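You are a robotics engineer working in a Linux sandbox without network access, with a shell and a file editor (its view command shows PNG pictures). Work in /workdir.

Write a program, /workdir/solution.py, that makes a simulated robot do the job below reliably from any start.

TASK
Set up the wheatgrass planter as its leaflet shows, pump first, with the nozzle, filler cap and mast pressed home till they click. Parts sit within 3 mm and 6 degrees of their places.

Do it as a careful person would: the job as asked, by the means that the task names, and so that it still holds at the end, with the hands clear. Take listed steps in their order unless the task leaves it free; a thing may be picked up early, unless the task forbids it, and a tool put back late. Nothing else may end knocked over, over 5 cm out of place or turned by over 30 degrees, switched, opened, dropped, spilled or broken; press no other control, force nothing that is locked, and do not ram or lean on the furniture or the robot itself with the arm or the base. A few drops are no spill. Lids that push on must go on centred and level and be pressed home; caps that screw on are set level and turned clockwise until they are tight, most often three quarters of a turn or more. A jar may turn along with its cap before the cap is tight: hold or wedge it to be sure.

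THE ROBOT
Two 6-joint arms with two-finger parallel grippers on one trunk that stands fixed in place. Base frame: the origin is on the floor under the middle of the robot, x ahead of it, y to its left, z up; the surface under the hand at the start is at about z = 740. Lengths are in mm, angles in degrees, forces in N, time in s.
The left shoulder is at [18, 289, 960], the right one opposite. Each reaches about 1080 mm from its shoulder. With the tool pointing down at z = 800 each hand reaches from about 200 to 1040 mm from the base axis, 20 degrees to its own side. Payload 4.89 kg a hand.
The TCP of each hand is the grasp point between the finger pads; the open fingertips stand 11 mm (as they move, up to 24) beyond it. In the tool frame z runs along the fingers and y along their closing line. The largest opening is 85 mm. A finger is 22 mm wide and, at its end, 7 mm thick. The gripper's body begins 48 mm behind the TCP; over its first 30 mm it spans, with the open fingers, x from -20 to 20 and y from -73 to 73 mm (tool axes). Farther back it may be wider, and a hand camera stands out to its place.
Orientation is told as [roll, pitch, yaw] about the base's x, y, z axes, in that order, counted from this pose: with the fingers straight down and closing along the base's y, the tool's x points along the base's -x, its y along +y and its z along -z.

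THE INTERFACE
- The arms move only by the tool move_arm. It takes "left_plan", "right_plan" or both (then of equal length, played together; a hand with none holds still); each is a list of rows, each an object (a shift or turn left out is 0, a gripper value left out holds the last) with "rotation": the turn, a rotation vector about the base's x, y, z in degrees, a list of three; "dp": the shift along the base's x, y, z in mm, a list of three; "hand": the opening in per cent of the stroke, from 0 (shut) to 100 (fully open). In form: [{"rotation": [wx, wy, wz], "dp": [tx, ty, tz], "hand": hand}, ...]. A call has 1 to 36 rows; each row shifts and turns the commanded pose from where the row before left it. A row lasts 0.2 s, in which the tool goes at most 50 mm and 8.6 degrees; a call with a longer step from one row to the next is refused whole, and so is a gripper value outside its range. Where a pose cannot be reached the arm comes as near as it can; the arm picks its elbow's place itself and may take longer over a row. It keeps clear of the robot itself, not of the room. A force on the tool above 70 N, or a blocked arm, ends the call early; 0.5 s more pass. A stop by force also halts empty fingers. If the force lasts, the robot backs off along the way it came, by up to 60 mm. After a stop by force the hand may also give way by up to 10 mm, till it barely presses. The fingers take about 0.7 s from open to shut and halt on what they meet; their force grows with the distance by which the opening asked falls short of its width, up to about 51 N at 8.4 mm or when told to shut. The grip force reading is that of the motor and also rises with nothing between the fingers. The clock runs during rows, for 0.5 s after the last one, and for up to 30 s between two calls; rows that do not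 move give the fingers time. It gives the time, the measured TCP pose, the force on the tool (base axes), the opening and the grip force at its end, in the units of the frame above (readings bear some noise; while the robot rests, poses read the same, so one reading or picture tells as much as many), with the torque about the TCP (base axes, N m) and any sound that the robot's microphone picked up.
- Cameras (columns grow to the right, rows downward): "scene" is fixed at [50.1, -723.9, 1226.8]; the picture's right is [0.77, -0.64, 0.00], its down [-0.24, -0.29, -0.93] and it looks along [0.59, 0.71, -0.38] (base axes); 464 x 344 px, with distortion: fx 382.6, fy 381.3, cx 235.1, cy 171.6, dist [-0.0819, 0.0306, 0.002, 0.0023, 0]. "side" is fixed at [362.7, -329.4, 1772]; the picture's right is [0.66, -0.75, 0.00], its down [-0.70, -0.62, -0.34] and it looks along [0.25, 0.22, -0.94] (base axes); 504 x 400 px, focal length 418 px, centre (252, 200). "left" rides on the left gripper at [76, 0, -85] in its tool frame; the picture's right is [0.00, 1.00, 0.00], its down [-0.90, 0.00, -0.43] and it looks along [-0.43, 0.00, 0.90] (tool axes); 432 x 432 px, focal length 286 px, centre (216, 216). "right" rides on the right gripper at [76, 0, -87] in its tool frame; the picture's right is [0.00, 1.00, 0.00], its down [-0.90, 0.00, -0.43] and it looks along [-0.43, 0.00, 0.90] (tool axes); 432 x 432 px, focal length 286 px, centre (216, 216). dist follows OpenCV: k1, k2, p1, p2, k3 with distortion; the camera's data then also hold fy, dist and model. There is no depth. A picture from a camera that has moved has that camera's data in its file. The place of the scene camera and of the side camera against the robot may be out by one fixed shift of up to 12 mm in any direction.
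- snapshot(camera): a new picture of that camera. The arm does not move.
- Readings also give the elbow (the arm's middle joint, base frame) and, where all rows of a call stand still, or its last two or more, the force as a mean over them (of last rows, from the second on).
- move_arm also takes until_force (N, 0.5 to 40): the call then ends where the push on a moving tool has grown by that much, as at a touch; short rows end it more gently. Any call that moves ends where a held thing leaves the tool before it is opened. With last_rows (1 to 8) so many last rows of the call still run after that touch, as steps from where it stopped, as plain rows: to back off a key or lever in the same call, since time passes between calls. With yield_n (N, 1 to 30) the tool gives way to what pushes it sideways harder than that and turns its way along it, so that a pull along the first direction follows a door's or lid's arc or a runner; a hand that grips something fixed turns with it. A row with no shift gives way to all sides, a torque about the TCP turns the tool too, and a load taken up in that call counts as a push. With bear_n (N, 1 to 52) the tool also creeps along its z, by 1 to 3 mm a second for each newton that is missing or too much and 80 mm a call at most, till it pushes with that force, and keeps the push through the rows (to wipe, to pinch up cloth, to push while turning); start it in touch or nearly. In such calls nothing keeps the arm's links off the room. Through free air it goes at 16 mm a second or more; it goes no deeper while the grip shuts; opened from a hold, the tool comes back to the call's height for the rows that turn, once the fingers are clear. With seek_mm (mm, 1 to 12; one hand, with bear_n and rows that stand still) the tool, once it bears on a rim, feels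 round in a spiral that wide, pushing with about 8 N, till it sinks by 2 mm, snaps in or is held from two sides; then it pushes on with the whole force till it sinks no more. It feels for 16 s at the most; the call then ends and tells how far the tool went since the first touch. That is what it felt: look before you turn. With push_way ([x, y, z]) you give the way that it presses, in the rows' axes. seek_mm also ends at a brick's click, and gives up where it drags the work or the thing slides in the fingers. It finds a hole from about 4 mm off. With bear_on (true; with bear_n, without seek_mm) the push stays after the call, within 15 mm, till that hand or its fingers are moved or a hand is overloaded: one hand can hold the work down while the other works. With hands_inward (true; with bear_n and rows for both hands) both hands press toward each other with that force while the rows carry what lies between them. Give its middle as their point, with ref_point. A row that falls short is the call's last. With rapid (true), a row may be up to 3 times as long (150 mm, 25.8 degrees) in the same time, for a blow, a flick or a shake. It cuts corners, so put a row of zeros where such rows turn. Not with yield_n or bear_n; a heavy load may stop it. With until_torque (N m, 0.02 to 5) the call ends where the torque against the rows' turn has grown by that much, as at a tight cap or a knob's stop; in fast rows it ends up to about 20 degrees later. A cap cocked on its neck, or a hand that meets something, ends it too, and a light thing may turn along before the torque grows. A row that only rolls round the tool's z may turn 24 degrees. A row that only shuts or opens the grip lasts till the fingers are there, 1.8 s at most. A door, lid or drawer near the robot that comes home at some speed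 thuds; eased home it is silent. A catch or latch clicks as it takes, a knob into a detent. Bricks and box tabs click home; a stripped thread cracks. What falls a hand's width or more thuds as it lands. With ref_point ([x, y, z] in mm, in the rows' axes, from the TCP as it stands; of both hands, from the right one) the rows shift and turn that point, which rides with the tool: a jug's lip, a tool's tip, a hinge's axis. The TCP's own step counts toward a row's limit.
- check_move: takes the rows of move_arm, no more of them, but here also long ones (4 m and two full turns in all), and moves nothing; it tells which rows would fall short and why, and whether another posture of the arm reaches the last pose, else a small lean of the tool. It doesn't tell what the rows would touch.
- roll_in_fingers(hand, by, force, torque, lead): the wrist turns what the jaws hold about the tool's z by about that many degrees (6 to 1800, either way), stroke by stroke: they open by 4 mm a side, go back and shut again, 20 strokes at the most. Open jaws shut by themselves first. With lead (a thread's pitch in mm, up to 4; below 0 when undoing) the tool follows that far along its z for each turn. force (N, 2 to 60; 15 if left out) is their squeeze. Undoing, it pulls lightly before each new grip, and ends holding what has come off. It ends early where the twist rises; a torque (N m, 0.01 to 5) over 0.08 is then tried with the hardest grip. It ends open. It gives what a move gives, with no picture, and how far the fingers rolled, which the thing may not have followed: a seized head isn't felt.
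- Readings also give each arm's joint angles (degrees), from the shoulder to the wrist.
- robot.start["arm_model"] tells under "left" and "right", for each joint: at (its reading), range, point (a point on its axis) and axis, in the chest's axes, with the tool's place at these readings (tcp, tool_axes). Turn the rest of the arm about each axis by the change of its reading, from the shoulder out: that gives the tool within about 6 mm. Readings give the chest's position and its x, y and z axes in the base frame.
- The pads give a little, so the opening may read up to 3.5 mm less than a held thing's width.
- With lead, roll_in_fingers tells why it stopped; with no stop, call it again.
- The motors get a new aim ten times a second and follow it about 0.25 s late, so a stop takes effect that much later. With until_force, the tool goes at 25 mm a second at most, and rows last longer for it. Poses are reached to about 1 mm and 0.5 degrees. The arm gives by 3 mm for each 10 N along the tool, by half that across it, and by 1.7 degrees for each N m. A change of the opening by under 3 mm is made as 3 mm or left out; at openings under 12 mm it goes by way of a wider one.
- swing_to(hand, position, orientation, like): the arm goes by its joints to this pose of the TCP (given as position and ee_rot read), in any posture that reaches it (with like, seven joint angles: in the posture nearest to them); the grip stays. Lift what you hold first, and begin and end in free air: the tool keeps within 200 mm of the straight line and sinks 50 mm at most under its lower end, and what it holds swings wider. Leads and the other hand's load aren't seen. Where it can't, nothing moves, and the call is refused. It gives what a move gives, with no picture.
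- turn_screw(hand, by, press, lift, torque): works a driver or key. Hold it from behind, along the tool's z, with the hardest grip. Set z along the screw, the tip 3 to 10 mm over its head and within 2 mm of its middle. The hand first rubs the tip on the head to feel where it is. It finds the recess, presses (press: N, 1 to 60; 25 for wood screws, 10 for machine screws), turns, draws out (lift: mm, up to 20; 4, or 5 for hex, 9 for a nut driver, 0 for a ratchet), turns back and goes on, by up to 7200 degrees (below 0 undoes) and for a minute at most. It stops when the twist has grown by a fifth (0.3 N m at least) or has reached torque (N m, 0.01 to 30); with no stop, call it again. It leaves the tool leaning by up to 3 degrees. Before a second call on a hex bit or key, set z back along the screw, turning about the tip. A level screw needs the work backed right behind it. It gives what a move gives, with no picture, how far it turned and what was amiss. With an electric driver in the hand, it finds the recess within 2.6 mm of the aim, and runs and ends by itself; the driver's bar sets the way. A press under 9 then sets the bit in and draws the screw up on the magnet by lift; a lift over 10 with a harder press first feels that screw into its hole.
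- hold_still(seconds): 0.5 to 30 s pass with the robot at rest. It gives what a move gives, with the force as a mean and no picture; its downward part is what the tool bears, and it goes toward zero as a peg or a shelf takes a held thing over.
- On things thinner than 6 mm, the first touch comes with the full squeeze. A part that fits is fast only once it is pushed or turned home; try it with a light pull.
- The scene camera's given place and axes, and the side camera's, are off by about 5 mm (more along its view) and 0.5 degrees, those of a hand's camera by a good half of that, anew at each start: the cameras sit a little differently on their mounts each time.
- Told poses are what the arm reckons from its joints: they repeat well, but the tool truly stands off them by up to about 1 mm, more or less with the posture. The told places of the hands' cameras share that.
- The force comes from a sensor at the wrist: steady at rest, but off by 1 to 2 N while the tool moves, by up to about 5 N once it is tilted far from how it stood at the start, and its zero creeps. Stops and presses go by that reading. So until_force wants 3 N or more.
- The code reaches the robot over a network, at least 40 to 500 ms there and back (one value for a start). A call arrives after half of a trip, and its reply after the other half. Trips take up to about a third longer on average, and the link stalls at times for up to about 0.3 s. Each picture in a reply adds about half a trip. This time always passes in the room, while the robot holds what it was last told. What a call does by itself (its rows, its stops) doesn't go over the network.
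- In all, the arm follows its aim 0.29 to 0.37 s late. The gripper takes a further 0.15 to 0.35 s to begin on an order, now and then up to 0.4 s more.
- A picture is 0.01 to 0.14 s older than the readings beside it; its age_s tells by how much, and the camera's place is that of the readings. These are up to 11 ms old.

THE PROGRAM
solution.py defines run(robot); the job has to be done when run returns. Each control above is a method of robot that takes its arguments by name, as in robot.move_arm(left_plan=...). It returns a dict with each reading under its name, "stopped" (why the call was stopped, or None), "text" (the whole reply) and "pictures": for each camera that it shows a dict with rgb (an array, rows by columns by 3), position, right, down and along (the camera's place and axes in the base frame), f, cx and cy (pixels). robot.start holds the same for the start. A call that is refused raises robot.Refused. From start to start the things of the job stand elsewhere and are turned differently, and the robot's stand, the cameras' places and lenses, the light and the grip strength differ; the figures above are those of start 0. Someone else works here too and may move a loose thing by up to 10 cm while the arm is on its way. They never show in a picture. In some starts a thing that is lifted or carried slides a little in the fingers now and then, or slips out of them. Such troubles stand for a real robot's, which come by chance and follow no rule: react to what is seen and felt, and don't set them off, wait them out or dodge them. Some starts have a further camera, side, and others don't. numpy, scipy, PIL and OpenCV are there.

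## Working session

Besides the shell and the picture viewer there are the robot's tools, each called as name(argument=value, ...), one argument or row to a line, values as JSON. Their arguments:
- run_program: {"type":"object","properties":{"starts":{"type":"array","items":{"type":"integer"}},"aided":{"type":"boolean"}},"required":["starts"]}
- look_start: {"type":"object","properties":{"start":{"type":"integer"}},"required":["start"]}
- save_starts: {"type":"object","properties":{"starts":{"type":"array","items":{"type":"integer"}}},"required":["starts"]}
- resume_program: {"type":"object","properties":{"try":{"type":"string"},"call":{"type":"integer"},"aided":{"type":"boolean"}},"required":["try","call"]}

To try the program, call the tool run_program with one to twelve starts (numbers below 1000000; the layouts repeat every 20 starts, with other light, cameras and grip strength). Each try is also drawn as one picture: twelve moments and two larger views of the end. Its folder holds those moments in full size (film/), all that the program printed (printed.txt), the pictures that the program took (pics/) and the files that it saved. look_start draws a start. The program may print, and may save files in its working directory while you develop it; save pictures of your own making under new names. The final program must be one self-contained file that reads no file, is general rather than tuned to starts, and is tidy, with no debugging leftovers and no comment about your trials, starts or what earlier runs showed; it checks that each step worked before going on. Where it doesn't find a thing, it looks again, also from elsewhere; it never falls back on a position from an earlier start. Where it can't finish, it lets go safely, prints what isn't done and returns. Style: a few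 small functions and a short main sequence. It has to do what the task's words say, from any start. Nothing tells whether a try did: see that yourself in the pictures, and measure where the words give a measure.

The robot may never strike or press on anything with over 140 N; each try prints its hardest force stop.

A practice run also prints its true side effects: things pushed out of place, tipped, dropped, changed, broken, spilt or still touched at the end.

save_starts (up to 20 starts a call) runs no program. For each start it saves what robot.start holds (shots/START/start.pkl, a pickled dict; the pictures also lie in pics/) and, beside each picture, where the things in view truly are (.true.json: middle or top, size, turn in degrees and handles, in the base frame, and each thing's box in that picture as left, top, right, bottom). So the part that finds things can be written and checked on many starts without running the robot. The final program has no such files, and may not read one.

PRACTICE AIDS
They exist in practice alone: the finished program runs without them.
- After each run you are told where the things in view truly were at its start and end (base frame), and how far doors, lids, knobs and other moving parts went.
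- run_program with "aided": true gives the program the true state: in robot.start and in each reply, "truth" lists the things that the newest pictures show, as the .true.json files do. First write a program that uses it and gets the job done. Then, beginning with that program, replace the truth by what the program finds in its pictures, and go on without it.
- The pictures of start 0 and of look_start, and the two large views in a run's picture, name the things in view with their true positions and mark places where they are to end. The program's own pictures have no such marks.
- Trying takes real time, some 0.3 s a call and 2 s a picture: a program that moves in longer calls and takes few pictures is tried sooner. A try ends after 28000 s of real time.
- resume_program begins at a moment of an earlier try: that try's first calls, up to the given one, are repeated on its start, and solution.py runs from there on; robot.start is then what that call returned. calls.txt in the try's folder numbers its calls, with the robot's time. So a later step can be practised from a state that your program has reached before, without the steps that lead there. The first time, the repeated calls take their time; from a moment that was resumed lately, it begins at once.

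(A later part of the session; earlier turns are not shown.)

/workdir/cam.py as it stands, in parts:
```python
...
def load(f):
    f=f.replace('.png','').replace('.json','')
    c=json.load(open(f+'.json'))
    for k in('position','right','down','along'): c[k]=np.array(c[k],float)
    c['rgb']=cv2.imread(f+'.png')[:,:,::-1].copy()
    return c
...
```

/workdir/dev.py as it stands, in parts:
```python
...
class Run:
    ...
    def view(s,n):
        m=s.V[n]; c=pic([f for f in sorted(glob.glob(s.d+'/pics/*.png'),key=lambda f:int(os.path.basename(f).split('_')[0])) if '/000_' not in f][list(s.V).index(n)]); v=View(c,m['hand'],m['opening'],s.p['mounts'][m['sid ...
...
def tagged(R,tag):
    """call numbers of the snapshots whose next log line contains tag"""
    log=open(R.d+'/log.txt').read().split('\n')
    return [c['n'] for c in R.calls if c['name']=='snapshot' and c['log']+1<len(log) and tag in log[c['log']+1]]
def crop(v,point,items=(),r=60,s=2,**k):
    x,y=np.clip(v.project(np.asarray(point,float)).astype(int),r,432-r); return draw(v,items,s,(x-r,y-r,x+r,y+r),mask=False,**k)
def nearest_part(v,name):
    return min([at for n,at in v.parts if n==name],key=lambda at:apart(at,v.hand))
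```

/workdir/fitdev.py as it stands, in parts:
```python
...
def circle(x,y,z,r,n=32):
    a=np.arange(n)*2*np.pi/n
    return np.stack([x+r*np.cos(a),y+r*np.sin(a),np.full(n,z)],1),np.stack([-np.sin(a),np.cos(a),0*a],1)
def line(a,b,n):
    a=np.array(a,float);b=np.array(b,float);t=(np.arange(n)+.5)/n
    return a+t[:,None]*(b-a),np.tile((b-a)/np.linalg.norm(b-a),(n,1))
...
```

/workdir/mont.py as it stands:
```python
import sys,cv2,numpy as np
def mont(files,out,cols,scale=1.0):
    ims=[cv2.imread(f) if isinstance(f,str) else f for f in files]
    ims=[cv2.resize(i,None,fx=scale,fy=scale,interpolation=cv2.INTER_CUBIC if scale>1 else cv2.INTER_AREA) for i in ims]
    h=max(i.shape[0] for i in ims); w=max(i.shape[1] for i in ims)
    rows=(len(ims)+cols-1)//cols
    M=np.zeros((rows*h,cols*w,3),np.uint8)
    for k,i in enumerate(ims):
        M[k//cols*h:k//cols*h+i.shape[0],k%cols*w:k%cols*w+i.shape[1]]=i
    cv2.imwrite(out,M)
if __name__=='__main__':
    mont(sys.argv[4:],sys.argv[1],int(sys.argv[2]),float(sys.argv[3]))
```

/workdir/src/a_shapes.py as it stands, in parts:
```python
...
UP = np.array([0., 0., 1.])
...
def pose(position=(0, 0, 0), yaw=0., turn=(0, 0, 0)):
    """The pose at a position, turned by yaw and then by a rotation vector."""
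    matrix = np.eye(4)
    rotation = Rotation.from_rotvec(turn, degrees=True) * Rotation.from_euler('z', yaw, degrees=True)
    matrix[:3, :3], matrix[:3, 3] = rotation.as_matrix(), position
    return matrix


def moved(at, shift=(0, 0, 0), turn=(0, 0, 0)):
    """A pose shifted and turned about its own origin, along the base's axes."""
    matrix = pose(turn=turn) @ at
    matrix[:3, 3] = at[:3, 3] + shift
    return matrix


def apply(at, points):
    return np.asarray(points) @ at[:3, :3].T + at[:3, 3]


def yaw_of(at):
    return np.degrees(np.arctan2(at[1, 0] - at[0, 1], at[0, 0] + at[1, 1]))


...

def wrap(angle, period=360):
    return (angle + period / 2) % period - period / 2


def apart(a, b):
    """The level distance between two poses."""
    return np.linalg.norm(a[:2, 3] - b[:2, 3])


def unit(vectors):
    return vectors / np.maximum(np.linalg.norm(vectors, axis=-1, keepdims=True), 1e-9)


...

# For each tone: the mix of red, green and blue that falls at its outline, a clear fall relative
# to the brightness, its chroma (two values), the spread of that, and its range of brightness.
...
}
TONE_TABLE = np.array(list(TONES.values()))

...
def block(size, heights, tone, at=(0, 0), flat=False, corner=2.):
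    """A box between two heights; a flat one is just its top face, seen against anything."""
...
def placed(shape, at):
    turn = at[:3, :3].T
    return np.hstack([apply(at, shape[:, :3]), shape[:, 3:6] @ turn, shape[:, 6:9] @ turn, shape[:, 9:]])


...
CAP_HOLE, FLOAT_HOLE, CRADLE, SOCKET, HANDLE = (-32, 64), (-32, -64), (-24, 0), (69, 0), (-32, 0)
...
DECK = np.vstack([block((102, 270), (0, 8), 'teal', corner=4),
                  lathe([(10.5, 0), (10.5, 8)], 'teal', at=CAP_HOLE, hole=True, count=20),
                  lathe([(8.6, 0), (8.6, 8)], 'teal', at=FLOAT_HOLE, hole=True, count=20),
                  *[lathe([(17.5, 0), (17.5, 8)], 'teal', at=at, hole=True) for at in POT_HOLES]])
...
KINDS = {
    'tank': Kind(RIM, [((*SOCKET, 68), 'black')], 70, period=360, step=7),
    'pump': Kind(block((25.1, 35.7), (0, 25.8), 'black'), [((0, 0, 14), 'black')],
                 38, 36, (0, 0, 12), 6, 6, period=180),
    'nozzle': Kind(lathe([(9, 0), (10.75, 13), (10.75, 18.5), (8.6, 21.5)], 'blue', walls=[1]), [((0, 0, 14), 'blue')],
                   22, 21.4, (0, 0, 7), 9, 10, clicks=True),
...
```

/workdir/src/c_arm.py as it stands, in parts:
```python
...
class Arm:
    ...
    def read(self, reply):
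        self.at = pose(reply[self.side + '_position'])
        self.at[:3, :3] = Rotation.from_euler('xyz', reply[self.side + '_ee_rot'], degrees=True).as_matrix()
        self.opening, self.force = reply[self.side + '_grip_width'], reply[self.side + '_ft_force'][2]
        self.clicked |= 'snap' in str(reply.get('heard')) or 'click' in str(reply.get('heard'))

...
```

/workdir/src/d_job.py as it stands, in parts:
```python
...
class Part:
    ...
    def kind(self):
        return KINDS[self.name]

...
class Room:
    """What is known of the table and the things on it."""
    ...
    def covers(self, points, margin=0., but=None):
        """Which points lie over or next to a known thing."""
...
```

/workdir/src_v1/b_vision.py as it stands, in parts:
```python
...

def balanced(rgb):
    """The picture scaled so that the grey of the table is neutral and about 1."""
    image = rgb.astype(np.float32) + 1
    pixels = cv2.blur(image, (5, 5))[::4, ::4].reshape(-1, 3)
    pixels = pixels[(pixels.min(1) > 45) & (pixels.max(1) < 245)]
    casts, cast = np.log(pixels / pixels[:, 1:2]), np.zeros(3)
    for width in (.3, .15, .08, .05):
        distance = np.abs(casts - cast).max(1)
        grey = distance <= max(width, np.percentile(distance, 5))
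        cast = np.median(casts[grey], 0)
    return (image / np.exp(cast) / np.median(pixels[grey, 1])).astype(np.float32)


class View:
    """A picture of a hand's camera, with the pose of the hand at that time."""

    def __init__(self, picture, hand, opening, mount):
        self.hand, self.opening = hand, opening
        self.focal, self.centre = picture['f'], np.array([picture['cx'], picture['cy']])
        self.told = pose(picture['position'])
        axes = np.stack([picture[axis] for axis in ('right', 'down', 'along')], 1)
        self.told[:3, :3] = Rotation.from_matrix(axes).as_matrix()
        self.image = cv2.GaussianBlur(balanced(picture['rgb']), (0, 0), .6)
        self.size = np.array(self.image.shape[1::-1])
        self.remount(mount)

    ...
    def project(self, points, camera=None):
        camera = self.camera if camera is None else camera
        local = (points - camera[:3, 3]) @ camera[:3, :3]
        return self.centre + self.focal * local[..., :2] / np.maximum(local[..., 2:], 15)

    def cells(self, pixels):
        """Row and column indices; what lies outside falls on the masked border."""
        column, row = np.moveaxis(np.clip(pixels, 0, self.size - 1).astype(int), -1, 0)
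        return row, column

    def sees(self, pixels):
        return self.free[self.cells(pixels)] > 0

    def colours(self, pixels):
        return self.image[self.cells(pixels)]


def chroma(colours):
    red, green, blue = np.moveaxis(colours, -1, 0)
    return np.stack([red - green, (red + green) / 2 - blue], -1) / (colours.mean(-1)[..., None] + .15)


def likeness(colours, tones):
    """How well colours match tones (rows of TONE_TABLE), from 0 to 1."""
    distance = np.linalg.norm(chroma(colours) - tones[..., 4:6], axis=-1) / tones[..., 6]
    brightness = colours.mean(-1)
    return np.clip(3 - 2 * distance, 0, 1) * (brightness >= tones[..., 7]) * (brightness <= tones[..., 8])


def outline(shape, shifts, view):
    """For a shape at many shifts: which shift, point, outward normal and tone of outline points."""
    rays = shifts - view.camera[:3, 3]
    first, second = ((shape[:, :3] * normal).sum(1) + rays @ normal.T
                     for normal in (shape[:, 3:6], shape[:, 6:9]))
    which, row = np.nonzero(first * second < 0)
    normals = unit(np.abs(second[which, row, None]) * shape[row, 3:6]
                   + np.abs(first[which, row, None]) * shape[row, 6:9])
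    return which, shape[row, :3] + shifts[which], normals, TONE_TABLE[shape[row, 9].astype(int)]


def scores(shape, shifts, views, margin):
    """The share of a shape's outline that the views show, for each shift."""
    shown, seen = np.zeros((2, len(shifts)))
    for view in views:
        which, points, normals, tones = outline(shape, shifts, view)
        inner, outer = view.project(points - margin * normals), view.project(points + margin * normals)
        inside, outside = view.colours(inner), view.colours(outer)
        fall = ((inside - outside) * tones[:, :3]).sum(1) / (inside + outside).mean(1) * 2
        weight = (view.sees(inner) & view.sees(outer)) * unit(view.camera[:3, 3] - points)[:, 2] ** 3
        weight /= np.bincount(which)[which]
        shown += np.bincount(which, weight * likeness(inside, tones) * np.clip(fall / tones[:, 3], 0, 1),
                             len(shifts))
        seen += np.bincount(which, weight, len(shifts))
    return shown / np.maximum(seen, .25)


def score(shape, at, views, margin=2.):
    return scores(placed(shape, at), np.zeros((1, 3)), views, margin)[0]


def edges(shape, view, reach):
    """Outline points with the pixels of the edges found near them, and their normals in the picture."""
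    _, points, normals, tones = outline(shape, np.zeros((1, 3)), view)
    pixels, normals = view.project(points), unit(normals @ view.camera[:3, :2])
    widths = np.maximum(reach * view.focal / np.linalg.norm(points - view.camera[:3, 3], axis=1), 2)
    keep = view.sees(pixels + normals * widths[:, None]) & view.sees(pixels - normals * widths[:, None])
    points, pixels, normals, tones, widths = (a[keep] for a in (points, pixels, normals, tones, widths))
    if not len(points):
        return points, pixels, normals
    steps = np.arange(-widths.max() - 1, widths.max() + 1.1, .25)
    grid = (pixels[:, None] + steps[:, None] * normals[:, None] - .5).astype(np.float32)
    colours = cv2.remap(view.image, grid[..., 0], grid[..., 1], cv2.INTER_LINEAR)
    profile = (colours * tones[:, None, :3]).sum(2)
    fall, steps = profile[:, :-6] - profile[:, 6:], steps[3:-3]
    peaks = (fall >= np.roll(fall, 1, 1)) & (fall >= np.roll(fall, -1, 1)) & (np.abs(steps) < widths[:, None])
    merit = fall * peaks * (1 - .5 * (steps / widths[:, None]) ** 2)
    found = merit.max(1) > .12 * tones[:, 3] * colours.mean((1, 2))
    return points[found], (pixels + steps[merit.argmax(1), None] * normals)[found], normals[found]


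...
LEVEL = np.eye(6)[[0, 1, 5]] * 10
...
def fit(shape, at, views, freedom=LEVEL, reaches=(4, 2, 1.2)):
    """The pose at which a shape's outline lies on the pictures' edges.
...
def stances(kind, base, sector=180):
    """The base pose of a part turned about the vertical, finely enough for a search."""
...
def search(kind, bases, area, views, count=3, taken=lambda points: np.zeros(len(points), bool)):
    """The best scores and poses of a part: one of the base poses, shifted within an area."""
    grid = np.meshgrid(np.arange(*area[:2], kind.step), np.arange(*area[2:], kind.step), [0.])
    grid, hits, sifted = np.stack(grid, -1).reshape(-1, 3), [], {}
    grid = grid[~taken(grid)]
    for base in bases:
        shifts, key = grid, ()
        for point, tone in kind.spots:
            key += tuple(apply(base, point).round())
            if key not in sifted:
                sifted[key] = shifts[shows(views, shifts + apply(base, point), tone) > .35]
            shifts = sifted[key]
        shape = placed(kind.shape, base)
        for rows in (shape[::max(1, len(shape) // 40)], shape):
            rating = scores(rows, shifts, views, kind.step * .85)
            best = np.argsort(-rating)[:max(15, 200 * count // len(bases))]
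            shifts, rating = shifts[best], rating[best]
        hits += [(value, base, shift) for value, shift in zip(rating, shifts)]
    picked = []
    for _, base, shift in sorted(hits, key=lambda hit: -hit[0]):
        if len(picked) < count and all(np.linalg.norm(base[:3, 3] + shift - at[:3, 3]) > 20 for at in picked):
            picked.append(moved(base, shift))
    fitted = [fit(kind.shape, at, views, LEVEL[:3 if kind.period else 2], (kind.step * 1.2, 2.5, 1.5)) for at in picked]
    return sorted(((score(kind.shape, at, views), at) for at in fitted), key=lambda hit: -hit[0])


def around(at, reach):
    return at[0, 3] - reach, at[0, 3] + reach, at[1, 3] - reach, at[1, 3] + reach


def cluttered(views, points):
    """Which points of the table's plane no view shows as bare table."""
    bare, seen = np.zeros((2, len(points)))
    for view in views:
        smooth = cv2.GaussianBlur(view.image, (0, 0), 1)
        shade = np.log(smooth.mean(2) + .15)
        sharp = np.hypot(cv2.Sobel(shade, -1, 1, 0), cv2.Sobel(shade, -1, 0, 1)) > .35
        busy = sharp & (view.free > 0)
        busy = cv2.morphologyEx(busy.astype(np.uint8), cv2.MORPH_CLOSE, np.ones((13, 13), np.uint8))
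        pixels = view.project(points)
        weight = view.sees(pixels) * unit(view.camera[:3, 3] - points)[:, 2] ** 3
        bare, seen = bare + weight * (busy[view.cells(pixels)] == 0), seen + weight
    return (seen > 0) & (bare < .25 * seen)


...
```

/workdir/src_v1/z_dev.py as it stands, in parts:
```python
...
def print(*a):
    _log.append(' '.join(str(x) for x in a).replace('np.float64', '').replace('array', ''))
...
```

```bash
cd /workdir && python3 - <<'E'
from dev import *
S=pickle.load(open('set.pkl','rb')); D=S[24]
R=Run(D['run']); views=[R.view(n) for n in D['sweep']]
v=views[4]; ray=v.camera[:3,:3]@np.r_[(np.array([169,110])-v.centre)/v.focal,1]; p=v.camera[:3,3]+ray*(758-v.camera[2,3])/ray[2]
at=fit(KINDS['cap'].shape,pose((*p[:2],740)),views,LEVEL[:2],(10,4,2)); print('cap24',at[:3,3])
D['room']=[x for x in D['room'] if x[0]!='cap']+[('cap',at)]; pickle.dump(S,open('set.pkl','wb'))
for v in views[4:]:
    px=v.project(apply(at,[(0,0,21),(0,8,21),(-13,0,14)])); print(v.sees(px),v.rgb[v.cells(px)].tolist(),chroma(v.colours(px)).round(2).tolist())
v=views[1]; print('wood',[ (v.rgb[y,x].tolist(),chroma(v.image[y,x]).round(2)) for x,y in ((420,100),(425,200),(400,50))])
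E
```

```text
cap24 [ 376.94136961 -236.56104892  740.        ]
[ True  True  True] [[236, 233, 191], [237, 234, 194], [235, 223, 143]] [[-0.019999999552965164, 0.07000000029802322], [-0.009999999776482582, 0.05999999865889549], [0.019999999552965164, 0.25999999046325684]]
[False False False] [[209, 203, 183], [210, 205, 183], [209, 203, 183]] [[0.009999999776482582, -0.0], [0.0, 0.0], [0.009999999776482582, -0.0]]
[False False False] [[103, 104, 95], [97, 98, 89], [104, 104, 95]] [[0.0, -0.019999999552965164], [-0.0, -0.009999999776482582], [0.0, -0.019999999552965164]]
[False False False] [[227, 224, 204], [227, 224, 204], [227, 224, 204]] [[-0.009999999776482582, -0.019999999552965164], [-0.009999999776482582, -0.019999999552965164], [-0.009999999776482582, -0.019999999552965164]]
wood [([149, 114, 72], array([0.25, 0.38], dtype=float32)), ([28, 25, 22], array([0.06, 0.04], dtype=float32)), ([114, 108, 98], array([0.05, 0.03], dtype=float32))]
```

```bash
cd /workdir && python3 - <<'E'
s=open('src/a_shapes.py').read()
a=s.index("# For each tone:"); b=s.index("TONE_TABLE")
s=s[:a]+'''# Colours are logarithms, as brightness, red against green and yellow against blue. For each tone:
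# the mix of these that falls at its outline, a clear fall, its hue when deep, the spread of the
# hue, and its range of brightness.
TONES = {
    'black': (-1, 0, 0, .28, 0, 0, .09, -9, -.1),
    'white': (1, 0, 0, .2, 0, 0, .08, -.25, 9),
    'clear': (.12, -1, -1, .07, -.08, -.06, .05, -.7, 9),
    'milky': (1, .67, .33, .25, -.2, -.12, .1, -.7, 9),
    'brown': (-.2, 1, 1, .25, .25, .32, .07, -9, .3),
    'warm': (0, 1, 1, .2, .25, .32, .1, -9, 9),
    'red': (0, 1, .5, .4, 1, .6, .15, -9, 9),
    'yellow': (.1, 0, 1, .25, .2, 1.1, .12, -9, 9),
    'blue': (0, -.5, -1, .3, -.48, -.82, .13, -9, 9),
    'teal': (0, -1, -.5, .3, -.8, -.43, .13, -9, 9),
}
'''+s[b:]
open('src/a_shapes.py','w').write(s)
s=open('src/b_vision.py').read()
a=s.index("def balanced"); b=s.index("class View")
s=s[:a]+'''def balanced(rgb):
    """A picture's colours, in which the grey of the table is about zero."""
    image = cv2.GaussianBlur(rgb.astype(np.float32) + 1, (0, 0), .6)
    pixels = cv2.blur(image, (5, 5))[::4, ::4].reshape(-1, 3)
    pixels = pixels[(pixels.min(1) > 45) & (pixels.max(1) < 245)]
    casts, cast = np.log(pixels / pixels[:, 1:2]), np.zeros(3)
    for width in (.3, .15, .08, .05):
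        distance = np.abs(casts - cast).max(1)
        grey = distance <= max(width, np.percentile(distance, 5))
        cast = np.median(casts[grey], 0)
    channels = np.log(.1 + .9 * image / np.exp(cast) / np.median(pixels[grey, 1]))
    return (channels @ np.array([(1 / 3, 1, .5), (1 / 3, -1, .5), (1 / 3, 0, -1)])).astype(np.float32)


'''+s[b:]
s=s.replace("self.image = cv2.GaussianBlur(balanced(picture['rgb']), (0, 0), .6)","self.image = balanced(picture['rgb'])")
a=s.index("def chroma"); b=s.index("def outline")
s=s[:a]+'''def likeness(colours, tones):
    """How well colours match tones (rows of TONE_TABLE), from 0 to 1. Glare may make a hue pale."""
    hue, deep = colours[..., 1:], tones[..., 4:6]
    depth = np.clip((hue * deep).sum(-1) / ((deep ** 2).sum(-1) + 1e-9), .35, 1)
    distance = np.linalg.norm(hue - depth[..., None] * deep, axis=-1) / tones[..., 6]
    return np.clip(3 - 2 * distance, 0, 1) * (colours[..., 0] >= tones[..., 7]) * (colours[..., 0] <= tones[..., 8])


'''+s[b:]
s=s.replace("fall = ((inside - outside) * tones[:, :3]).sum(1) / (inside + outside).mean(1) * 2","fall = ((inside - outside) * tones[:, :3]).sum(1)")
s=s.replace("found = merit.max(1) > .12 * tones[:, 3] * colours.mean((1, 2))","found = merit.max(1) > .2 * tones[:, 3]")
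s=s.replace("""        smooth = cv2.GaussianBlur(view.image, (0, 0), 1)
        shade = np.log(smooth.mean(2) + .15)
""","""        shade = cv2.GaussianBlur(view.image[..., 0], (0, 0), 1)
""")
s=s.replace("cv2.Sobel(shade, -1, 0, 1)) > .35","cv2.Sobel(shade, -1, 0, 1)) > .37")
a=s.index("    picked = []\n"); b=s.index("def around")
s=s[:a]+'''    hits = distinct([(value, moved(base, shift)) for value, base, shift in hits], 2 * count, 10, 35)
    fitted = [fit(kind.shape, at, views, LEVEL[:3 if kind.period else 2], (kind.step * 1.2, 2.5, 1.5)) for _, at in hits]
    return distinct([(score(kind.shape, at, views), at) for at in fitted], count, 20, 360)


def distinct(hits, count, distance, angle):
    """The best scores and poses that differ from each other by a distance or an angle."""
    picked = []
    for value, at in sorted(hits, key=lambda hit: -hit[0]):
        if all(apart(at, other) > distance or angle_between(at, other) > angle for _, other in picked):
            picked.append((value, at))
        if len(picked) == count:
            break
    return picked


'''+s[b:]
open('src/b_vision.py','w').write(s)
s=open('src/a_shapes.py').read()
s=s.replace('''def wrap(''','''def angle_between(a, b):
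    return np.degrees(np.arccos(np.clip(((a[:3, :3] * b[:3, :3]).sum() - 1) / 2, -1, 1)))


def wrap(''')
open('src/a_shapes.py','w').write(s)
E
cat > ev.py <<'E'
from dev import *
from multiprocessing import Pool
S=pickle.load(open('set.pkl','rb'))
ORDER=('tank','mast','hood','pot','pod','dome','float','cap','nozzle','pump')
def one(s):
    D=S[s]; R=Run(D['run']); views=[R.view(n) for n in D['sweep']]
    truth=D['truth']+[(n,at) for n,at in D['room'] if n in('mast','cap','nozzle','tank')]
    room=Room(); room.table=D['table']; flat=pose(UP*room.table); room.loose=[Part(n,at) for n,at in truth if n=='deck']
    out='%3d '%s; t0=time.time()
    for name in ORDER:
        T=[at for n,at in truth if n==name]; kind=KINDS[name]
        if len(sys.argv)>1 and name not in sys.argv[1:]:
            room.loose+=[Part(name,at) for at in T]; continue
        hits=search(kind,stances(kind,flat,24 if name=='tank' else 180),room.AREA,views,len(T)+2,lambda p:room.covers(p,4))
        def err(at): return min((apart(at,t)+(abs(wrap(yaw_of(at)-yaw_of(t),kind.period))/3 if kind.period else 0)) for t in T)
        tv=[v for v,at in hits if err(at)<6]; fv=[v for v,at in hits if err(at)>=6]
        lo=min(tv) if len(tv)==len(T) else 0; hi=max(fv+[0])
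        out+='%s %.2f/%.2f%s '%(name,lo,hi,'!!' if lo<hi+.1 else '  ')
        room.loose+=[Part(name,at) for at in T]
    return out+'%.0fs'%(time.time()-t0)
if __name__=='__main__':
    with Pool(2) as p:
        for l in p.imap(one,list(S)): print(l)
E
export OMP_NUM_THREADS=1 OPENBLAS_NUM_THREADS=1; python3 ev.py
```

```text
 21 tank 0.73/0.27   mast 0.78/0.00   hood 0.93/0.50   pot 0.91/0.45   pod 0.91/0.30   dome 0.76/0.42   float 1.00/0.37   cap 0.86/0.39   nozzle 0.99/0.40   pump 0.91/0.74   44s
 22 tank 0.66/0.32   mast 0.82/0.53   hood 0.85/0.47   pot 0.92/0.60   pod 0.98/0.31   dome 0.92/0.42   float 0.99/0.71   cap 0.98/0.62   nozzle 1.00/0.61   pump 0.82/0.54   38s
 23 tank 0.74/0.41   mast 0.82/0.47   hood 0.85/0.45   pot 0.80/0.57   pod 0.91/0.12   dome 0.93/0.44   float 1.00/0.49   cap 0.66/0.62!! nozzle 1.00/0.23   pump 0.61/0.52!! 50s
 24 tank 0.77/0.42   mast 0.78/0.50   hood 0.85/0.43   pot 0.89/0.61   pod 0.91/0.37   dome 0.86/0.45   float 1.00/0.58   cap 0.00/0.44!! nozzle 0.95/0.48   pump 0.58/0.58!! 46s
 25 tank 0.75/0.44   mast 0.00/0.62!! hood 0.86/0.46   pot 0.92/0.80   pod 0.95/0.35   dome 0.86/0.47   float 0.98/0.45   cap 0.72/0.58   nozzle 1.00/0.21   pump 0.86/0.51   49s
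 26 tank 0.71/0.52   mast 0.82/0.49   hood 0.78/0.52   pot 0.84/0.42   pod 0.92/0.36   dome 0.91/0.43   float 0.99/0.76   cap 0.94/0.52   nozzle 1.00/0.54   pump 0.00/0.72!! 44s
 27 tank 0.81/0.50   mast 0.68/0.35   hood 0.92/0.47   pot 0.88/0.57   pod 0.93/0.24   dome 0.86/0.40   float 1.00/0.40   cap 0.86/0.48   nozzle 1.00/0.26   pump 0.81/0.53   43s
 28 tank 0.82/0.39   mast 0.82/0.37   hood 0.89/0.60   pot 0.85/0.44   pod 0.93/0.37   dome 0.89/0.44   float 0.98/0.82   cap 0.76/0.63   nozzle 0.96/0.70   pump 0.81/0.52   46s
 29 tank 0.80/0.50   mast 0.87/0.52   hood 0.90/0.52   pot 0.95/0.52   pod 0.90/0.39   dome 0.81/0.40   float 1.00/0.55   cap 0.97/0.55   nozzle 1.00/0.55   pump 0.84/0.53   40s
 32 tank 0.53/0.30   mast 0.74/0.43   hood 0.85/0.48   pot 0.79/0.55   pod 0.82/0.13   dome 0.95/0.48   float 0.98/0.49   cap 0.00/0.57!! nozzle 1.00/0.23   pump 0.77/0.53   52s
 33 tank 0.63/0.34   mast 0.71/0.35   hood 0.90/0.65   pot 0.90/0.43   pod 0.96/0.28   dome 0.87/0.41   float 0.98/0.43   cap 0.00/0.62!! nozzle 0.99/0.24   pump 0.88/0.46   45s
```

```bash
cd /workdir && cat > t9.py <<'E'
from dev import *
S=pickle.load(open('set.pkl','rb'))
rows={}
for s,D in S.items():
    R=Run(D['run']); views=[R.view(n) for n in D['sweep']]
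    truth=D['truth']+[(n,at) for n,at in D['room'] if n in('mast','cap','nozzle','tank')]
    for n,at in truth:
        for v in views:
            _,pts,nr,tones=outline(placed(KINDS[n].shape,at),np.zeros((1,3)),v)
            a,b=v.project(pts-3*nr),v.project(pts+3*nr); ok=v.sees(a)&v.sees(b)&(unit(v.camera[:3,3]-pts)[:,2]>.7)
            if n in('tank','hood'): ok&=tones[:,0]>0
            if ok.sum()>10: rows.setdefault(n,[]).append(np.median(v.colours(a)[ok],0))
import matplotlib; 
E
python3 - <<'E'
s=open('/workdir/t9.py').read().replace("import matplotlib; ","""
im=np.full((900,900,3),255,np.uint8); col=dict(pump=(0,0,0),pot=(90,90,90),pod=(20,70,140),dome=(200,200,0),float=(0,0,255),cap=(0,200,255),nozzle=(255,0,0),deck=(120,120,0),hood=(200,0,200),tank=(200,100,200),mast=(0,100,0))
P=lambda a,b:(int(400+a*350),int(500-b*350))
for k in np.arange(-1,1.5,.2): cv2.line(im,P(k,-2),P(k,2),(225,225,225)); cv2.line(im,P(-2,k),P(2,k),(225,225,225))
for n,r in rows.items():
    for l,a,b in r: cv2.circle(im,P(a,b),2,col[n],-1)
    r=np.array(r); print(n,np.percentile(r[:,0],[1,50,99]).round(2),np.median(r[:,1:],0).round(2))
cv2.imwrite('v/a.png',im)
"""); open('/workdir/t9.py','w').write(s)
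E
python3 t9.py
```

```text
pump [-1.33 -0.79 -0.34] [-0. -0.]
deck [-0.63 -0.23  0.09] [-0.77 -0.4 ]
pot [-1.42 -0.82 -0.45] [-0.   -0.02]
pod [-1.51 -0.66 -0.18] [0.17 0.21]
dome [-0.16  0.06  0.39] [-0.06 -0.04]
float [-0.76 -0.28 -0.07] [0.96 0.59]
hood [0.04 0.3  0.58] [ 0.01 -0.  ]
tank [-0.23  0.41  0.68] [-0. -0.]
mast [-1.57 -0.95  0.28] [-0.01 -0.01]
cap [-0.57  0.08  0.26] [0.2 1.2]
nozzle [-0.61 -0.27  0.14] [-0.42 -0.74]
```

View /workdir/v/a.png

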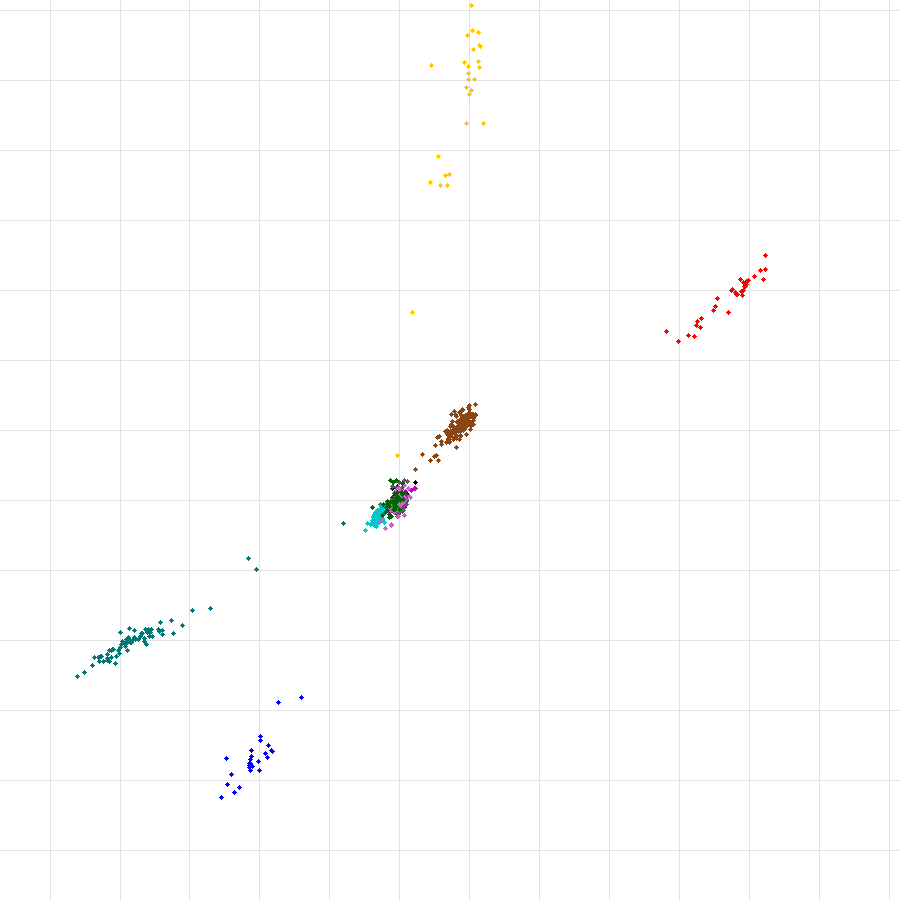

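```bash
cd /workdir && python3 - <<'E'
s=open('src/a_shapes.py').read()
a=s.index("TONES = {"); b=s.index("TONE_TABLE")
s=s[:a]+'''TONES = {
    'black': (-1, 0, 0, .25, 0, 0, .08, -9, -.1),
    'white': (1, 0, 0, .18, 0, 0, .08, -.25, 9),
    'clear': (.12, -1, -1, .06, -.06, -.045, .05, -.7, 9),
    'milky': (1, .67, .33, .22, -.15, -.09, .1, -.7, 9),
    'brown': (-.2, 1, 1, .2, .17, .21, .06, -9, .3),
    'warm': (0, 1, 1, .16, .2, .25, .1, -9, 9),
    'red': (0, 1, .5, .4, .95, .58, .12, -9, 9),
    'yellow': (.1, 0, 1, .25, .14, 1.05, .12, -9, 9),
    'blue': (0, -.5, -1, .3, -.42, -.74, .1, -9, 9),
    'teal': (0, -1, -.5, .3, -.77, -.4, .12, -9, 9),
}
'''+s[b:]
s=s.replace("its hue when deep","its usual hue")
open('src/a_shapes.py','w').write(s)
s=open('src/b_vision.py').read()
s=s.replace("hue, deep = colours","hue, usual = colours").replace("depth = np.clip((hue * deep).sum(-1) / ((deep ** 2).sum(-1) + 1e-9), .35, 1)","depth = np.clip((hue * usual).sum(-1) / ((usual ** 2).sum(-1) + 1e-9), .3, 1.5)").replace("depth[..., None] * deep","depth[..., None] * usual")
s=s.replace("def score(shape, at, views, margin=2.):","def score(shape, at, views, margin=float(os.environ.get('M',1.3))):")
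s=s.replace("""        inside, outside = view.colours(inner), view.colours(outer)
        fall = ((inside - outside) * tones[:, :3]).sum(1)
""","""        fall = ((view.colours(inner) - view.colours(outer)) * tones[:, :3]).sum(1)
        inside = view.colours(view.project(points - max(margin, 2.5) * normals))
""")
open('src/b_vision.py','w').write(s)
E
export OMP_NUM_THREADS=1 OPENBLAS_NUM_THREADS=1; python3 ev.py
```

```text
 21 tank 0.76/0.24   mast 0.71/0.00   hood 0.92/0.49   pot 0.93/0.39   pod 0.87/0.23   dome 0.73/0.40   float 0.99/0.32   cap 0.98/0.36   nozzle 0.98/0.35   pump 0.86/0.68   50s
 22 tank 0.71/0.27   mast 0.77/0.46   hood 0.86/0.46   pot 0.95/0.59   pod 0.91/0.40   dome 0.86/0.44   float 0.97/0.65   cap 0.97/0.62   nozzle 0.99/0.52   pump 0.83/0.42   41s
 23 tank 0.80/0.41   mast 0.79/0.37   hood 0.85/0.43   pot 0.83/0.47   pod 0.87/0.30   dome 0.88/0.39   float 0.99/0.44   cap 0.99/0.48   nozzle 1.00/0.20   pump 0.64/0.42   52s
 24 tank 0.76/0.41   mast 0.76/0.44   hood 0.86/0.44   pot 0.87/0.45   pod 0.85/0.32   dome 0.82/0.42   float 0.99/0.48   cap 0.00/0.40!! nozzle 0.92/0.45   pump 0.55/0.54!! 49s
 25 tank 0.78/0.42   mast 0.00/0.57!! hood 0.84/0.44   pot 0.90/0.72   pod 0.87/0.30   dome 0.81/0.47   float 0.95/0.40   cap 0.99/0.39   nozzle 1.00/0.19   pump 0.86/0.47   52s
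 26 tank 0.69/0.51   mast 0.80/0.41   hood 0.79/0.53   pot 0.80/0.32   pod 0.84/0.41   dome 0.86/0.41   float 0.98/0.67   cap 0.89/0.49   nozzle 0.99/0.45   pump 0.00/0.59!! 49s
 27 tank 0.83/0.41   mast 0.66/0.28   hood 0.91/0.46   pot 0.87/0.46   pod 0.89/0.22   dome 0.78/0.39   float 1.00/0.39   cap 0.98/0.26   nozzle 1.00/0.22   pump 0.74/0.47   47s
 28 tank 0.81/0.38   mast 0.80/0.32   hood 0.88/0.60   pot 0.86/0.33   pod 0.84/0.46   dome 0.87/0.47   float 0.99/0.69   cap 0.96/0.59   nozzle 0.95/0.59   pump 0.78/0.44   47s
 29 tank 0.81/0.48   mast 0.82/0.44   hood 0.90/0.52   pot 0.94/0.47   pod 0.85/0.31   dome 0.77/0.43   float 0.97/0.49   cap 0.94/0.51   nozzle 0.98/0.43   pump 0.88/0.51   39s
 32 tank 0.49/0.33   mast 0.69/0.31   hood 0.85/0.47   pot 0.78/0.43   pod 0.71/0.27   dome 0.92/0.46   float 0.93/0.45   cap 0.96/0.35   nozzle 0.99/0.22   pump 0.76/0.45   53s
 33 tank 0.63/0.25   mast 0.67/0.27   hood 0.90/0.64   pot 0.90/0.31   pod 0.88/0.27   dome 0.80/0.41   float 0.98/0.39   cap 0.97/0.42   nozzle 0.99/0.20   pump 0.91/0.39   50s
```

```bash
cd /workdir && cat > t10.py <<'E'
from dev import *
S=pickle.load(open('set.pkl','rb'))
ims=[]
for s,name in ((21,'pump'),(24,'pump'),(26,'pump'),(25,'mast'),(25,'pot'),(32,'tank')):
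    D=S[s]; R=Run(D['run']); views=[R.view(n) for n in D['sweep']]
    truth=D['truth']+[(n,at) for n,at in D['room'] if n in('mast','cap','nozzle','tank')]
    room=Room(); flat=pose(UP*D['table']); room.loose=[Part(n,at) for n,at in truth if n!=name and not (name=='pot' and n=='pump')]; kind=KINDS[name]
    T=[at for n,at in truth if n==name]
    hits=search(kind,stances(kind,flat,24 if name=='tank' else 180),room.AREA,views,len(T)+2,lambda p:room.covers(p,4))
    print(s,name,[(round(v,2),at[:2,3].round().tolist(),round(yaw_of(at))) for v,at in hits],[(at[:2,3].round().tolist(),round(yaw_of(at)),round(score(kind.shape,at,views),2)) for at in T])
    for v_,at in hits[len(T)-1:len(T)+1]:
        vs=sorted(views,key=lambda v:-v.sees(v.project(at[:3,3]))*unit(v.camera[:3,3]-at[:3,3])[2] if 0 else -float(v.sees(v.project(at[:3,3])))*unit(v.camera[:3,3]-at[:3,3])[2])
        for v in vs[:2]: ims.append(crop(v,at[:3,3]+UP*(80 if name=='mast' else 15),[(kind.shape,at)],r=120 if name=='tank' else 60 if name=='mast' else 30,s=1 if name=='tank' else 2 if name=='mast' else 4))
mont(ims,'v/a.png',4)
E
python3 t10.py
```

```text
21 pump [(np.float64(0.86), [839.0, -165.0], -31), (np.float64(0.68), [729.0, -473.0], 31)] [([838.0, -164.0], -32, np.float64(0.85))]
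24 pump [(np.float64(0.55), [572.0, -143.0], 83), (np.float64(0.54), [318.0, -40.0], -31)] [([572.0, -144.0], 77, np.float64(0.55))]
26 pump [(np.float64(0.59), [502.0, -139.0], 63), (np.float64(0.38), [539.0, -345.0], -35)] [([500.0, -143.0], 55, np.float64(0.68))]
25 mast [(np.float64(0.57), [675.0, 295.0], -10), (np.float64(0.37), [780.0, -342.0], -91)] [([675.0, 296.0], 81, np.float64(0.5))]
25 pot [(np.float64(1.0), [403.0, -129.0], 0), (np.float64(0.95), [575.0, -103.0], 0), (np.float64(0.94), [824.0, -167.0], 0), (np.float64(0.9), [754.0, -186.0], 0), (np.float64(0.72), [833.0, -472.0], 0), (np.float64(0.53), [786.0, -94.0], 0)] [([753.0, -185.0], 176, np.float64(0.82)), ([574.0, -102.0], -107, np.float64(0.95)), ([823.0, -166.0], -106, np.float64(0.89)), ([402.0, -128.0], 68, np.float64(0.97))]
32 tank [(np.float64(0.49), [625.0, 101.0], 0), (np.float64(0.33), [712.0, -437.0], 0), (np.float64(0.27), [685.0, -438.0], 2)] [([624.0, 100.0], 0, np.float64(0.5))]
```

View /workdir/v/a.png

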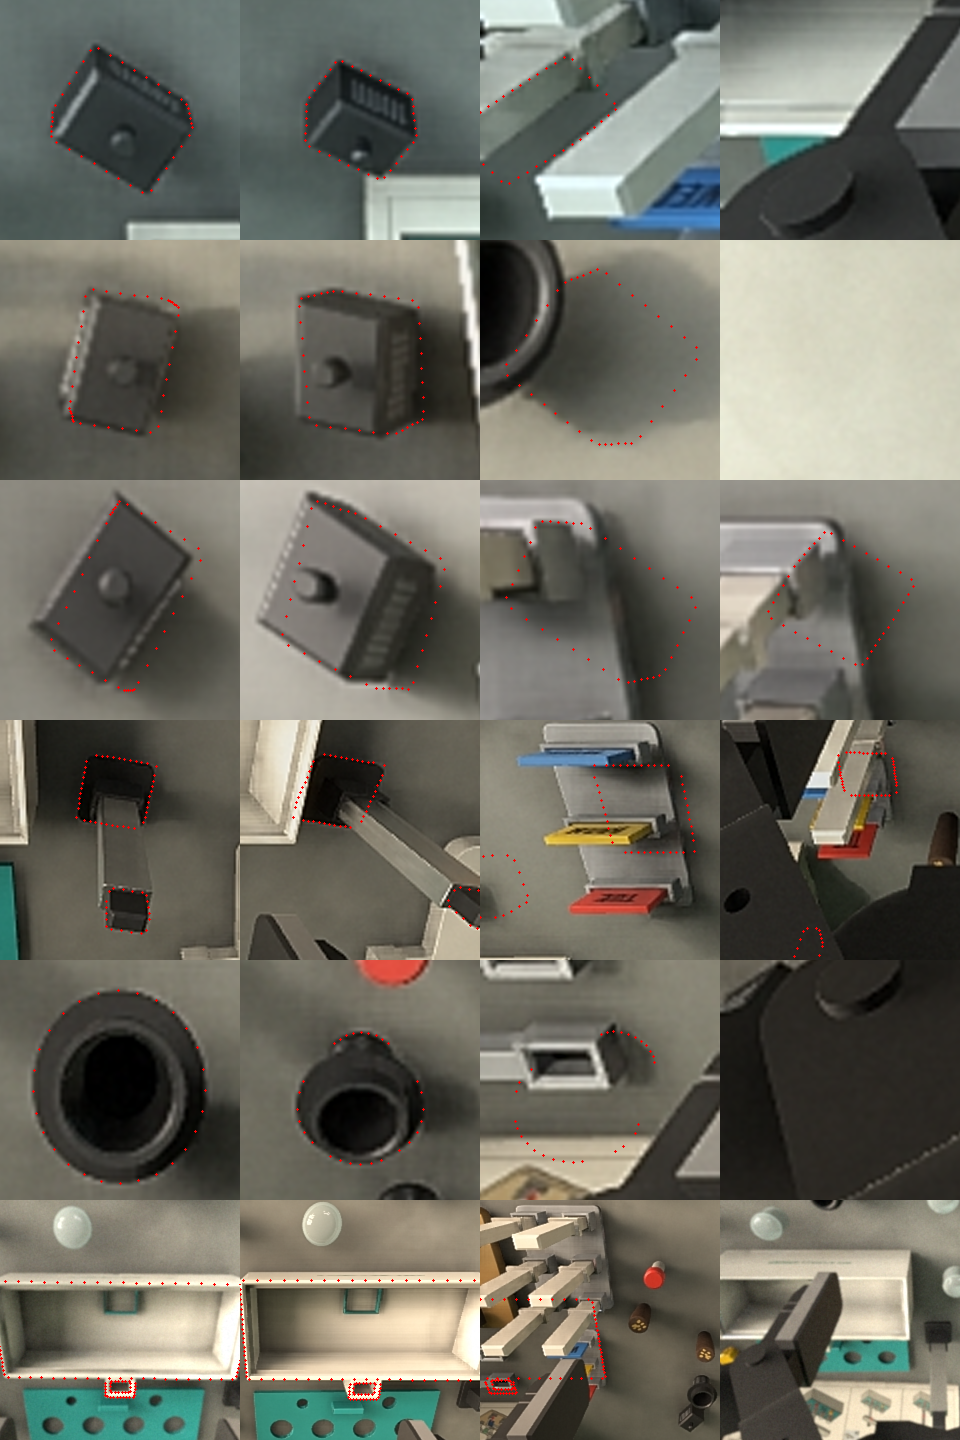

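```bash
cd /workdir && export OMP_NUM_THREADS=1 OPENBLAS_NUM_THREADS=1 && python3 - <<'E'
from dev import *
S=pickle.load(open('set.pkl','rb'))
S[25]['room']=[(n,at if n!='mast' else pose((675,295,739.3),-10)) for n,at in S[25]['room']]
pickle.dump(S,open('set.pkl','wb'))
E
cat > cand.py <<'E'
from dev import *
from multiprocessing import Pool
S=pickle.load(open('set.pkl','rb'))
ORDER=('tank','mast','hood','pot','pod','dome','float','cap','nozzle','pump')
def one(s):
    D=S[s]; R=Run(D['run']); views=[R.view(n) for n in D['sweep']]
    truth=D['truth']+[(n,at) for n,at in D['room'] if n in('mast','cap','nozzle','tank')]
    room=Room(); room.table=D['table']; flat=pose(UP*room.table); room.loose=[Part(n,at) for n,at in truth if n=='deck']; out={}
    for name in ORDER:
        T=[at for n,at in truth if n==name]; kind=KINDS[name]
        room.loose+=[Part(name,at) for at in T]
        hits=search(kind,stances(kind,flat,24 if name=='tank' else 180),room.AREA,views,5,lambda p:room.covers(p,4))
        F=[fit(kind.shape,at,views,LEVEL[:3 if kind.period else 2],(2,1.2)) for at in T]
        out[name]=(F,[at for _,at in hits if min(apart(at,t) for t in T)>12])
    return out
if __name__=='__main__':
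    with Pool(2) as p: pickle.dump(dict(zip(S,p.map(one,list(S)))),open('cand.pkl','wb'))
E
time python3 cand.py
```

```text
real	4m53.228s
user	8m52.191s
sys	0m7.536s
```

```bash
cd /workdir && export OMP_NUM_THREADS=1 OPENBLAS_NUM_THREADS=1 && cat > t11.py <<'E'
from dev import *
S=pickle.load(open('set.pkl','rb')); C=pickle.load(open('cand.pkl','rb'))
V={s:[Run(D['run']).view(n) for n in D['sweep']] for s,D in S.items()}
def samp(im,px): 
    px=(px-.5).astype(np.float32)[None]; return cv2.remap(im,px[...,0],px[...,1],cv2.INTER_LINEAR)[0]
def sc(shape,at,views,bp=0,ab=0,ori=0,k=1,m=1.3,top=-.1,floor=.25):
    shape=placed(shape,at); shown=seen=0
    for v in views:
        _,pts,nr,tones=outline(shape,np.zeros((1,3)),v)
        if not len(pts): continue
        if bp and not hasattr(v,'bp%d'%bp): setattr(v,'bp%d'%bp,v.image-cv2.GaussianBlur(v.image,(0,0),bp))
        im=getattr(v,'bp%d'%bp) if bp else v.image
        a,b=v.project(pts-m*nr),v.project(pts+m*nr); c=(a+b)/2; t=((b-a)/2)[:,::-1]*(1,-1)
        fall=((samp(im,a)-samp(im,b))*tones[:,:3]).sum(1); cross=np.abs(((samp(im,c+t)-samp(im,c-t))*tones[:,:3]).sum(1))
        black=tones[:,0]==-1
        fall=np.where(black,np.maximum(fall,-ab*fall),fall)-ori*cross
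        tones=tones.copy(); tones[black,8]=top
        w=(v.sees(a)&v.sees(b))*unit(v.camera[:3,3]-pts)[:,2]**3/len(pts)
        shown+=(w*likeness(samp(v.image,v.project(pts-2.5*nr)),tones)*np.clip(fall/tones[:,3]/k,0,1)).sum(); seen+=w.sum()
    return shown/max(seen,floor)
def report(**k):
    out=''
    for name in ('tank','mast','hood','pot','pod','dome','float','cap','nozzle','pump'):
        lo=[];hi=[]
        for s in S:
            if (s,name)==(24,'cap'): continue
            T,F=C[s][name]; lo.append(min(sc(KINDS[name].shape,at,V[s],**k) for at in T)); hi.append(max([0]+[sc(KINDS[name].shape,at,V[s],**k) for at in F]))
        out+='%s %d/%d(%d) '%(name[:4],100*min(lo),100*max(hi),100*min(np.subtract(lo,hi)))
    print(k,'\n  ',out,flush=True)
for k in [dict(),dict(ori=1,k=.6),dict(bp=3,k=.4),dict(bp=3,k=.25,ori=1),dict(bp=3,k=.25,ori=1,ab=.6,top=.1),dict(bp=2,k=.15,ori=1),dict(bp=3,k=.25,ori=1.5,floor=.6),dict(bp=4,k=.25,ori=1.5,floor=.6,ab=.4)]: report(**k)
E
time python3 t11.py
```

```text
{} 
   tank 50/50(15) mast 60/46(22) hood 79/64(25) pot 79/76(14) pod 70/46(42) dome 73/48(32) floa 93/69(29) cap 90/64(33) nozz 94/59(35) pump 58/79(5) 
{'ori': 1, 'k': 0.6} 
   tank 51/48(21) mast 59/43(23) hood 78/64(25) pot 80/63(27) pod 70/43(43) dome 76/43(38) floa 92/44(52) cap 91/41(51) nozz 94/44(51) pump 57/75(5) 
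{'bp': 3, 'k': 0.4} 
   tank 63/53(24) mast 55/38(21) hood 79/65(24) pot 70/78(9) pod 69/53(30) dome 73/51(31) floa 86/66(31) cap 82/57(32) nozz 93/53(42) pump 64/81(7) 
{'bp': 3, 'k': 0.25, 'ori': 1} 
   tank 63/47(30) mast 53/36(24) hood 78/65(24) pot 69/63(22) pod 68/48(35) dome 69/45(35) floa 85/43(51) cap 77/37(41) nozz 93/33(61) pump 58/80(6) 
{'bp': 3, 'k': 0.25, 'ori': 1, 'ab': 0.6, 'top': 0.1} 
   tank 64/50(30) mast 58/52(22) hood 79/65(24) pot 72/63(25) pod 68/48(35) dome 69/45(35) floa 85/43(51) cap 77/37(41) nozz 93/33(61) pump 70/80(8) 
{'bp': 2, 'k': 0.15, 'ori': 1} 
   tank 65/50(27) mast 53/39(24) hood 78/65(23) pot 69/62(23) pod 67/48(33) dome 66/42(34) floa 84/43(50) cap 75/37(39) nozz 92/33(62) pump 59/77(8) 
{'bp': 3, 'k': 0.25, 'ori': 1.5, 'floor': 0.6} 
   tank 62/33(42) mast 51/34(25) hood 78/64(24) pot 67/50(33) pod 66/40(42) dome 63/38(33) floa 82/33(56) cap 73/28(53) nozz 91/16(78) pump 52/53(23) 
{'bp': 4, 'k': 0.25, 'ori': 1.5, 'floor': 0.6, 'ab': 0.4} 
   tank 59/34(38) mast 54/41(25) hood 78/63(23) pot 71/50(34) pod 68/42(42) dome 67/38(35) floa 84/34(56) cap 76/28(54) nozz 93/19(75) pump 58/53(18) 
real	0m15.227s
user	0m13.492s
sys	0m1.082s
```

```bash
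cd /workdir && export OMP_NUM_THREADS=1 OPENBLAS_NUM_THREADS=1 && sed -i '$d' t11.py && cat >> t11.py <<'E'
for k in [dict(ori=1.5,k=.5,floor=.6),dict(ori=1.5,k=.35,floor=.6),dict(ori=1,k=.5,floor=.6,ab=.6,top=.1),dict(bp=4,ori=1,k=.25,floor=.6,ab=.8,top=.1),dict(bp=4,ori=1.5,k=.2,floor=.6,ab=1,top=.1),dict(bp=4,ori=1.5,k=.2,floor=.6,ab=.6,top=.1,m=1.7),dict(bp=6,ori=1.5,k=.3,floor=.6,ab=.7,top=.1,m=1.5)]: report(**k)
E
python3 t11.py
```

```text
{'ori': 1.5, 'k': 0.5, 'floor': 0.6} 
   tank 50/33(32) mast 57/42(23) hood 78/63(24) pot 79/50(38) pod 69/37(45) dome 76/39(42) floa 91/33(61) cap 89/28(65) nozz 94/23(72) pump 54/48(8) 
{'ori': 1.5, 'k': 0.35, 'floor': 0.6} 
   tank 52/33(33) mast 59/45(22) hood 78/64(24) pot 80/52(33) pod 70/40(43) dome 77/41(38) floa 92/33(61) cap 91/33(63) nozz 94/26(68) pump 55/52(3) 
{'ori': 1, 'k': 0.5, 'floor': 0.6, 'ab': 0.6, 'top': 0.1} 
   tank 53/34(32) mast 61/45(20) hood 79/64(24) pot 82/56(32) pod 71/44(44) dome 77/44(36) floa 93/36(57) cap 91/34(63) nozz 94/31(64) pump 65/62(3) 
{'bp': 4, 'ori': 1, 'k': 0.25, 'floor': 0.6, 'ab': 0.8, 'top': 0.1} 
   tank 61/36(37) mast 59/55(17) hood 79/65(23) pot 75/57(28) pod 70/49(38) dome 72/46(33) floa 86/35(50) cap 82/33(54) nozz 94/25(69) pump 76/61(20) 
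{'bp': 4, 'ori': 1.5, 'k': 0.2, 'floor': 0.6, 'ab': 1, 'top': 0.1} 
   tank 61/34(39) mast 58/55(17) hood 79/64(23) pot 75/55(32) pod 68/44(41) dome 69/39(37) floa 85/34(56) cap 76/29(52) nozz 93/20(73) pump 71/53(24) 
{'bp': 4, 'ori': 1.5, 'k': 0.2, 'floor': 0.6, 'ab': 0.6, 'top': 0.1, 'm': 1.7} 
   tank 57/34(34) mast 56/52(20) hood 79/64(22) pot 70/56(26) pod 66/38(37) dome 69/39(37) floa 85/31(58) cap 81/30(53) nozz 94/23(72) pump 63/52(16) 
{'bp': 6, 'ori': 1.5, 'k': 0.3, 'floor': 0.6, 'ab': 0.7, 'top': 0.1, 'm': 1.5} 
   tank 55/34(33) mast 56/45(21) hood 79/63(22) pot 77/55(30) pod 67/41(39) dome 71/39(37) floa 88/33(58) cap 86/28(58) nozz 94/22(72) pump 64/51(21) 
```

```bash
cd /workdir
cat > t10.py <<'E'
from dev import *
R=Run('012_start33'); print([t for t in R.calls[-3]['truth'] if t['tilt']>3])
ims=[]
for r in ('012_start25','012_start26','012_start28'):
    R=Run(r); v=R.view(tagged(R,'deck close')[1]); at=nearest_part(v,'deck'); at=fit(DECK,at,[v])
    ims.append(crop(v,apply(at,(-32,0,20)),[(block((10,48),(8,30),'teal',HANDLE),at),(block((10,48),(8,30),'teal',HANDLE,flat=True),at)],r=65,s=3))
mont(ims,'v/a.png',3)
E
python3 t10.py
```

```text
[{'name': 'black net pot', 'centre': [641.0, -153.0, 759.0], 'size': [46.0, 46.0, 43.0], 'yaw': -25.0, 'tilt': 72, 'foot_top_z': [727.0, 791.0]}]
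```

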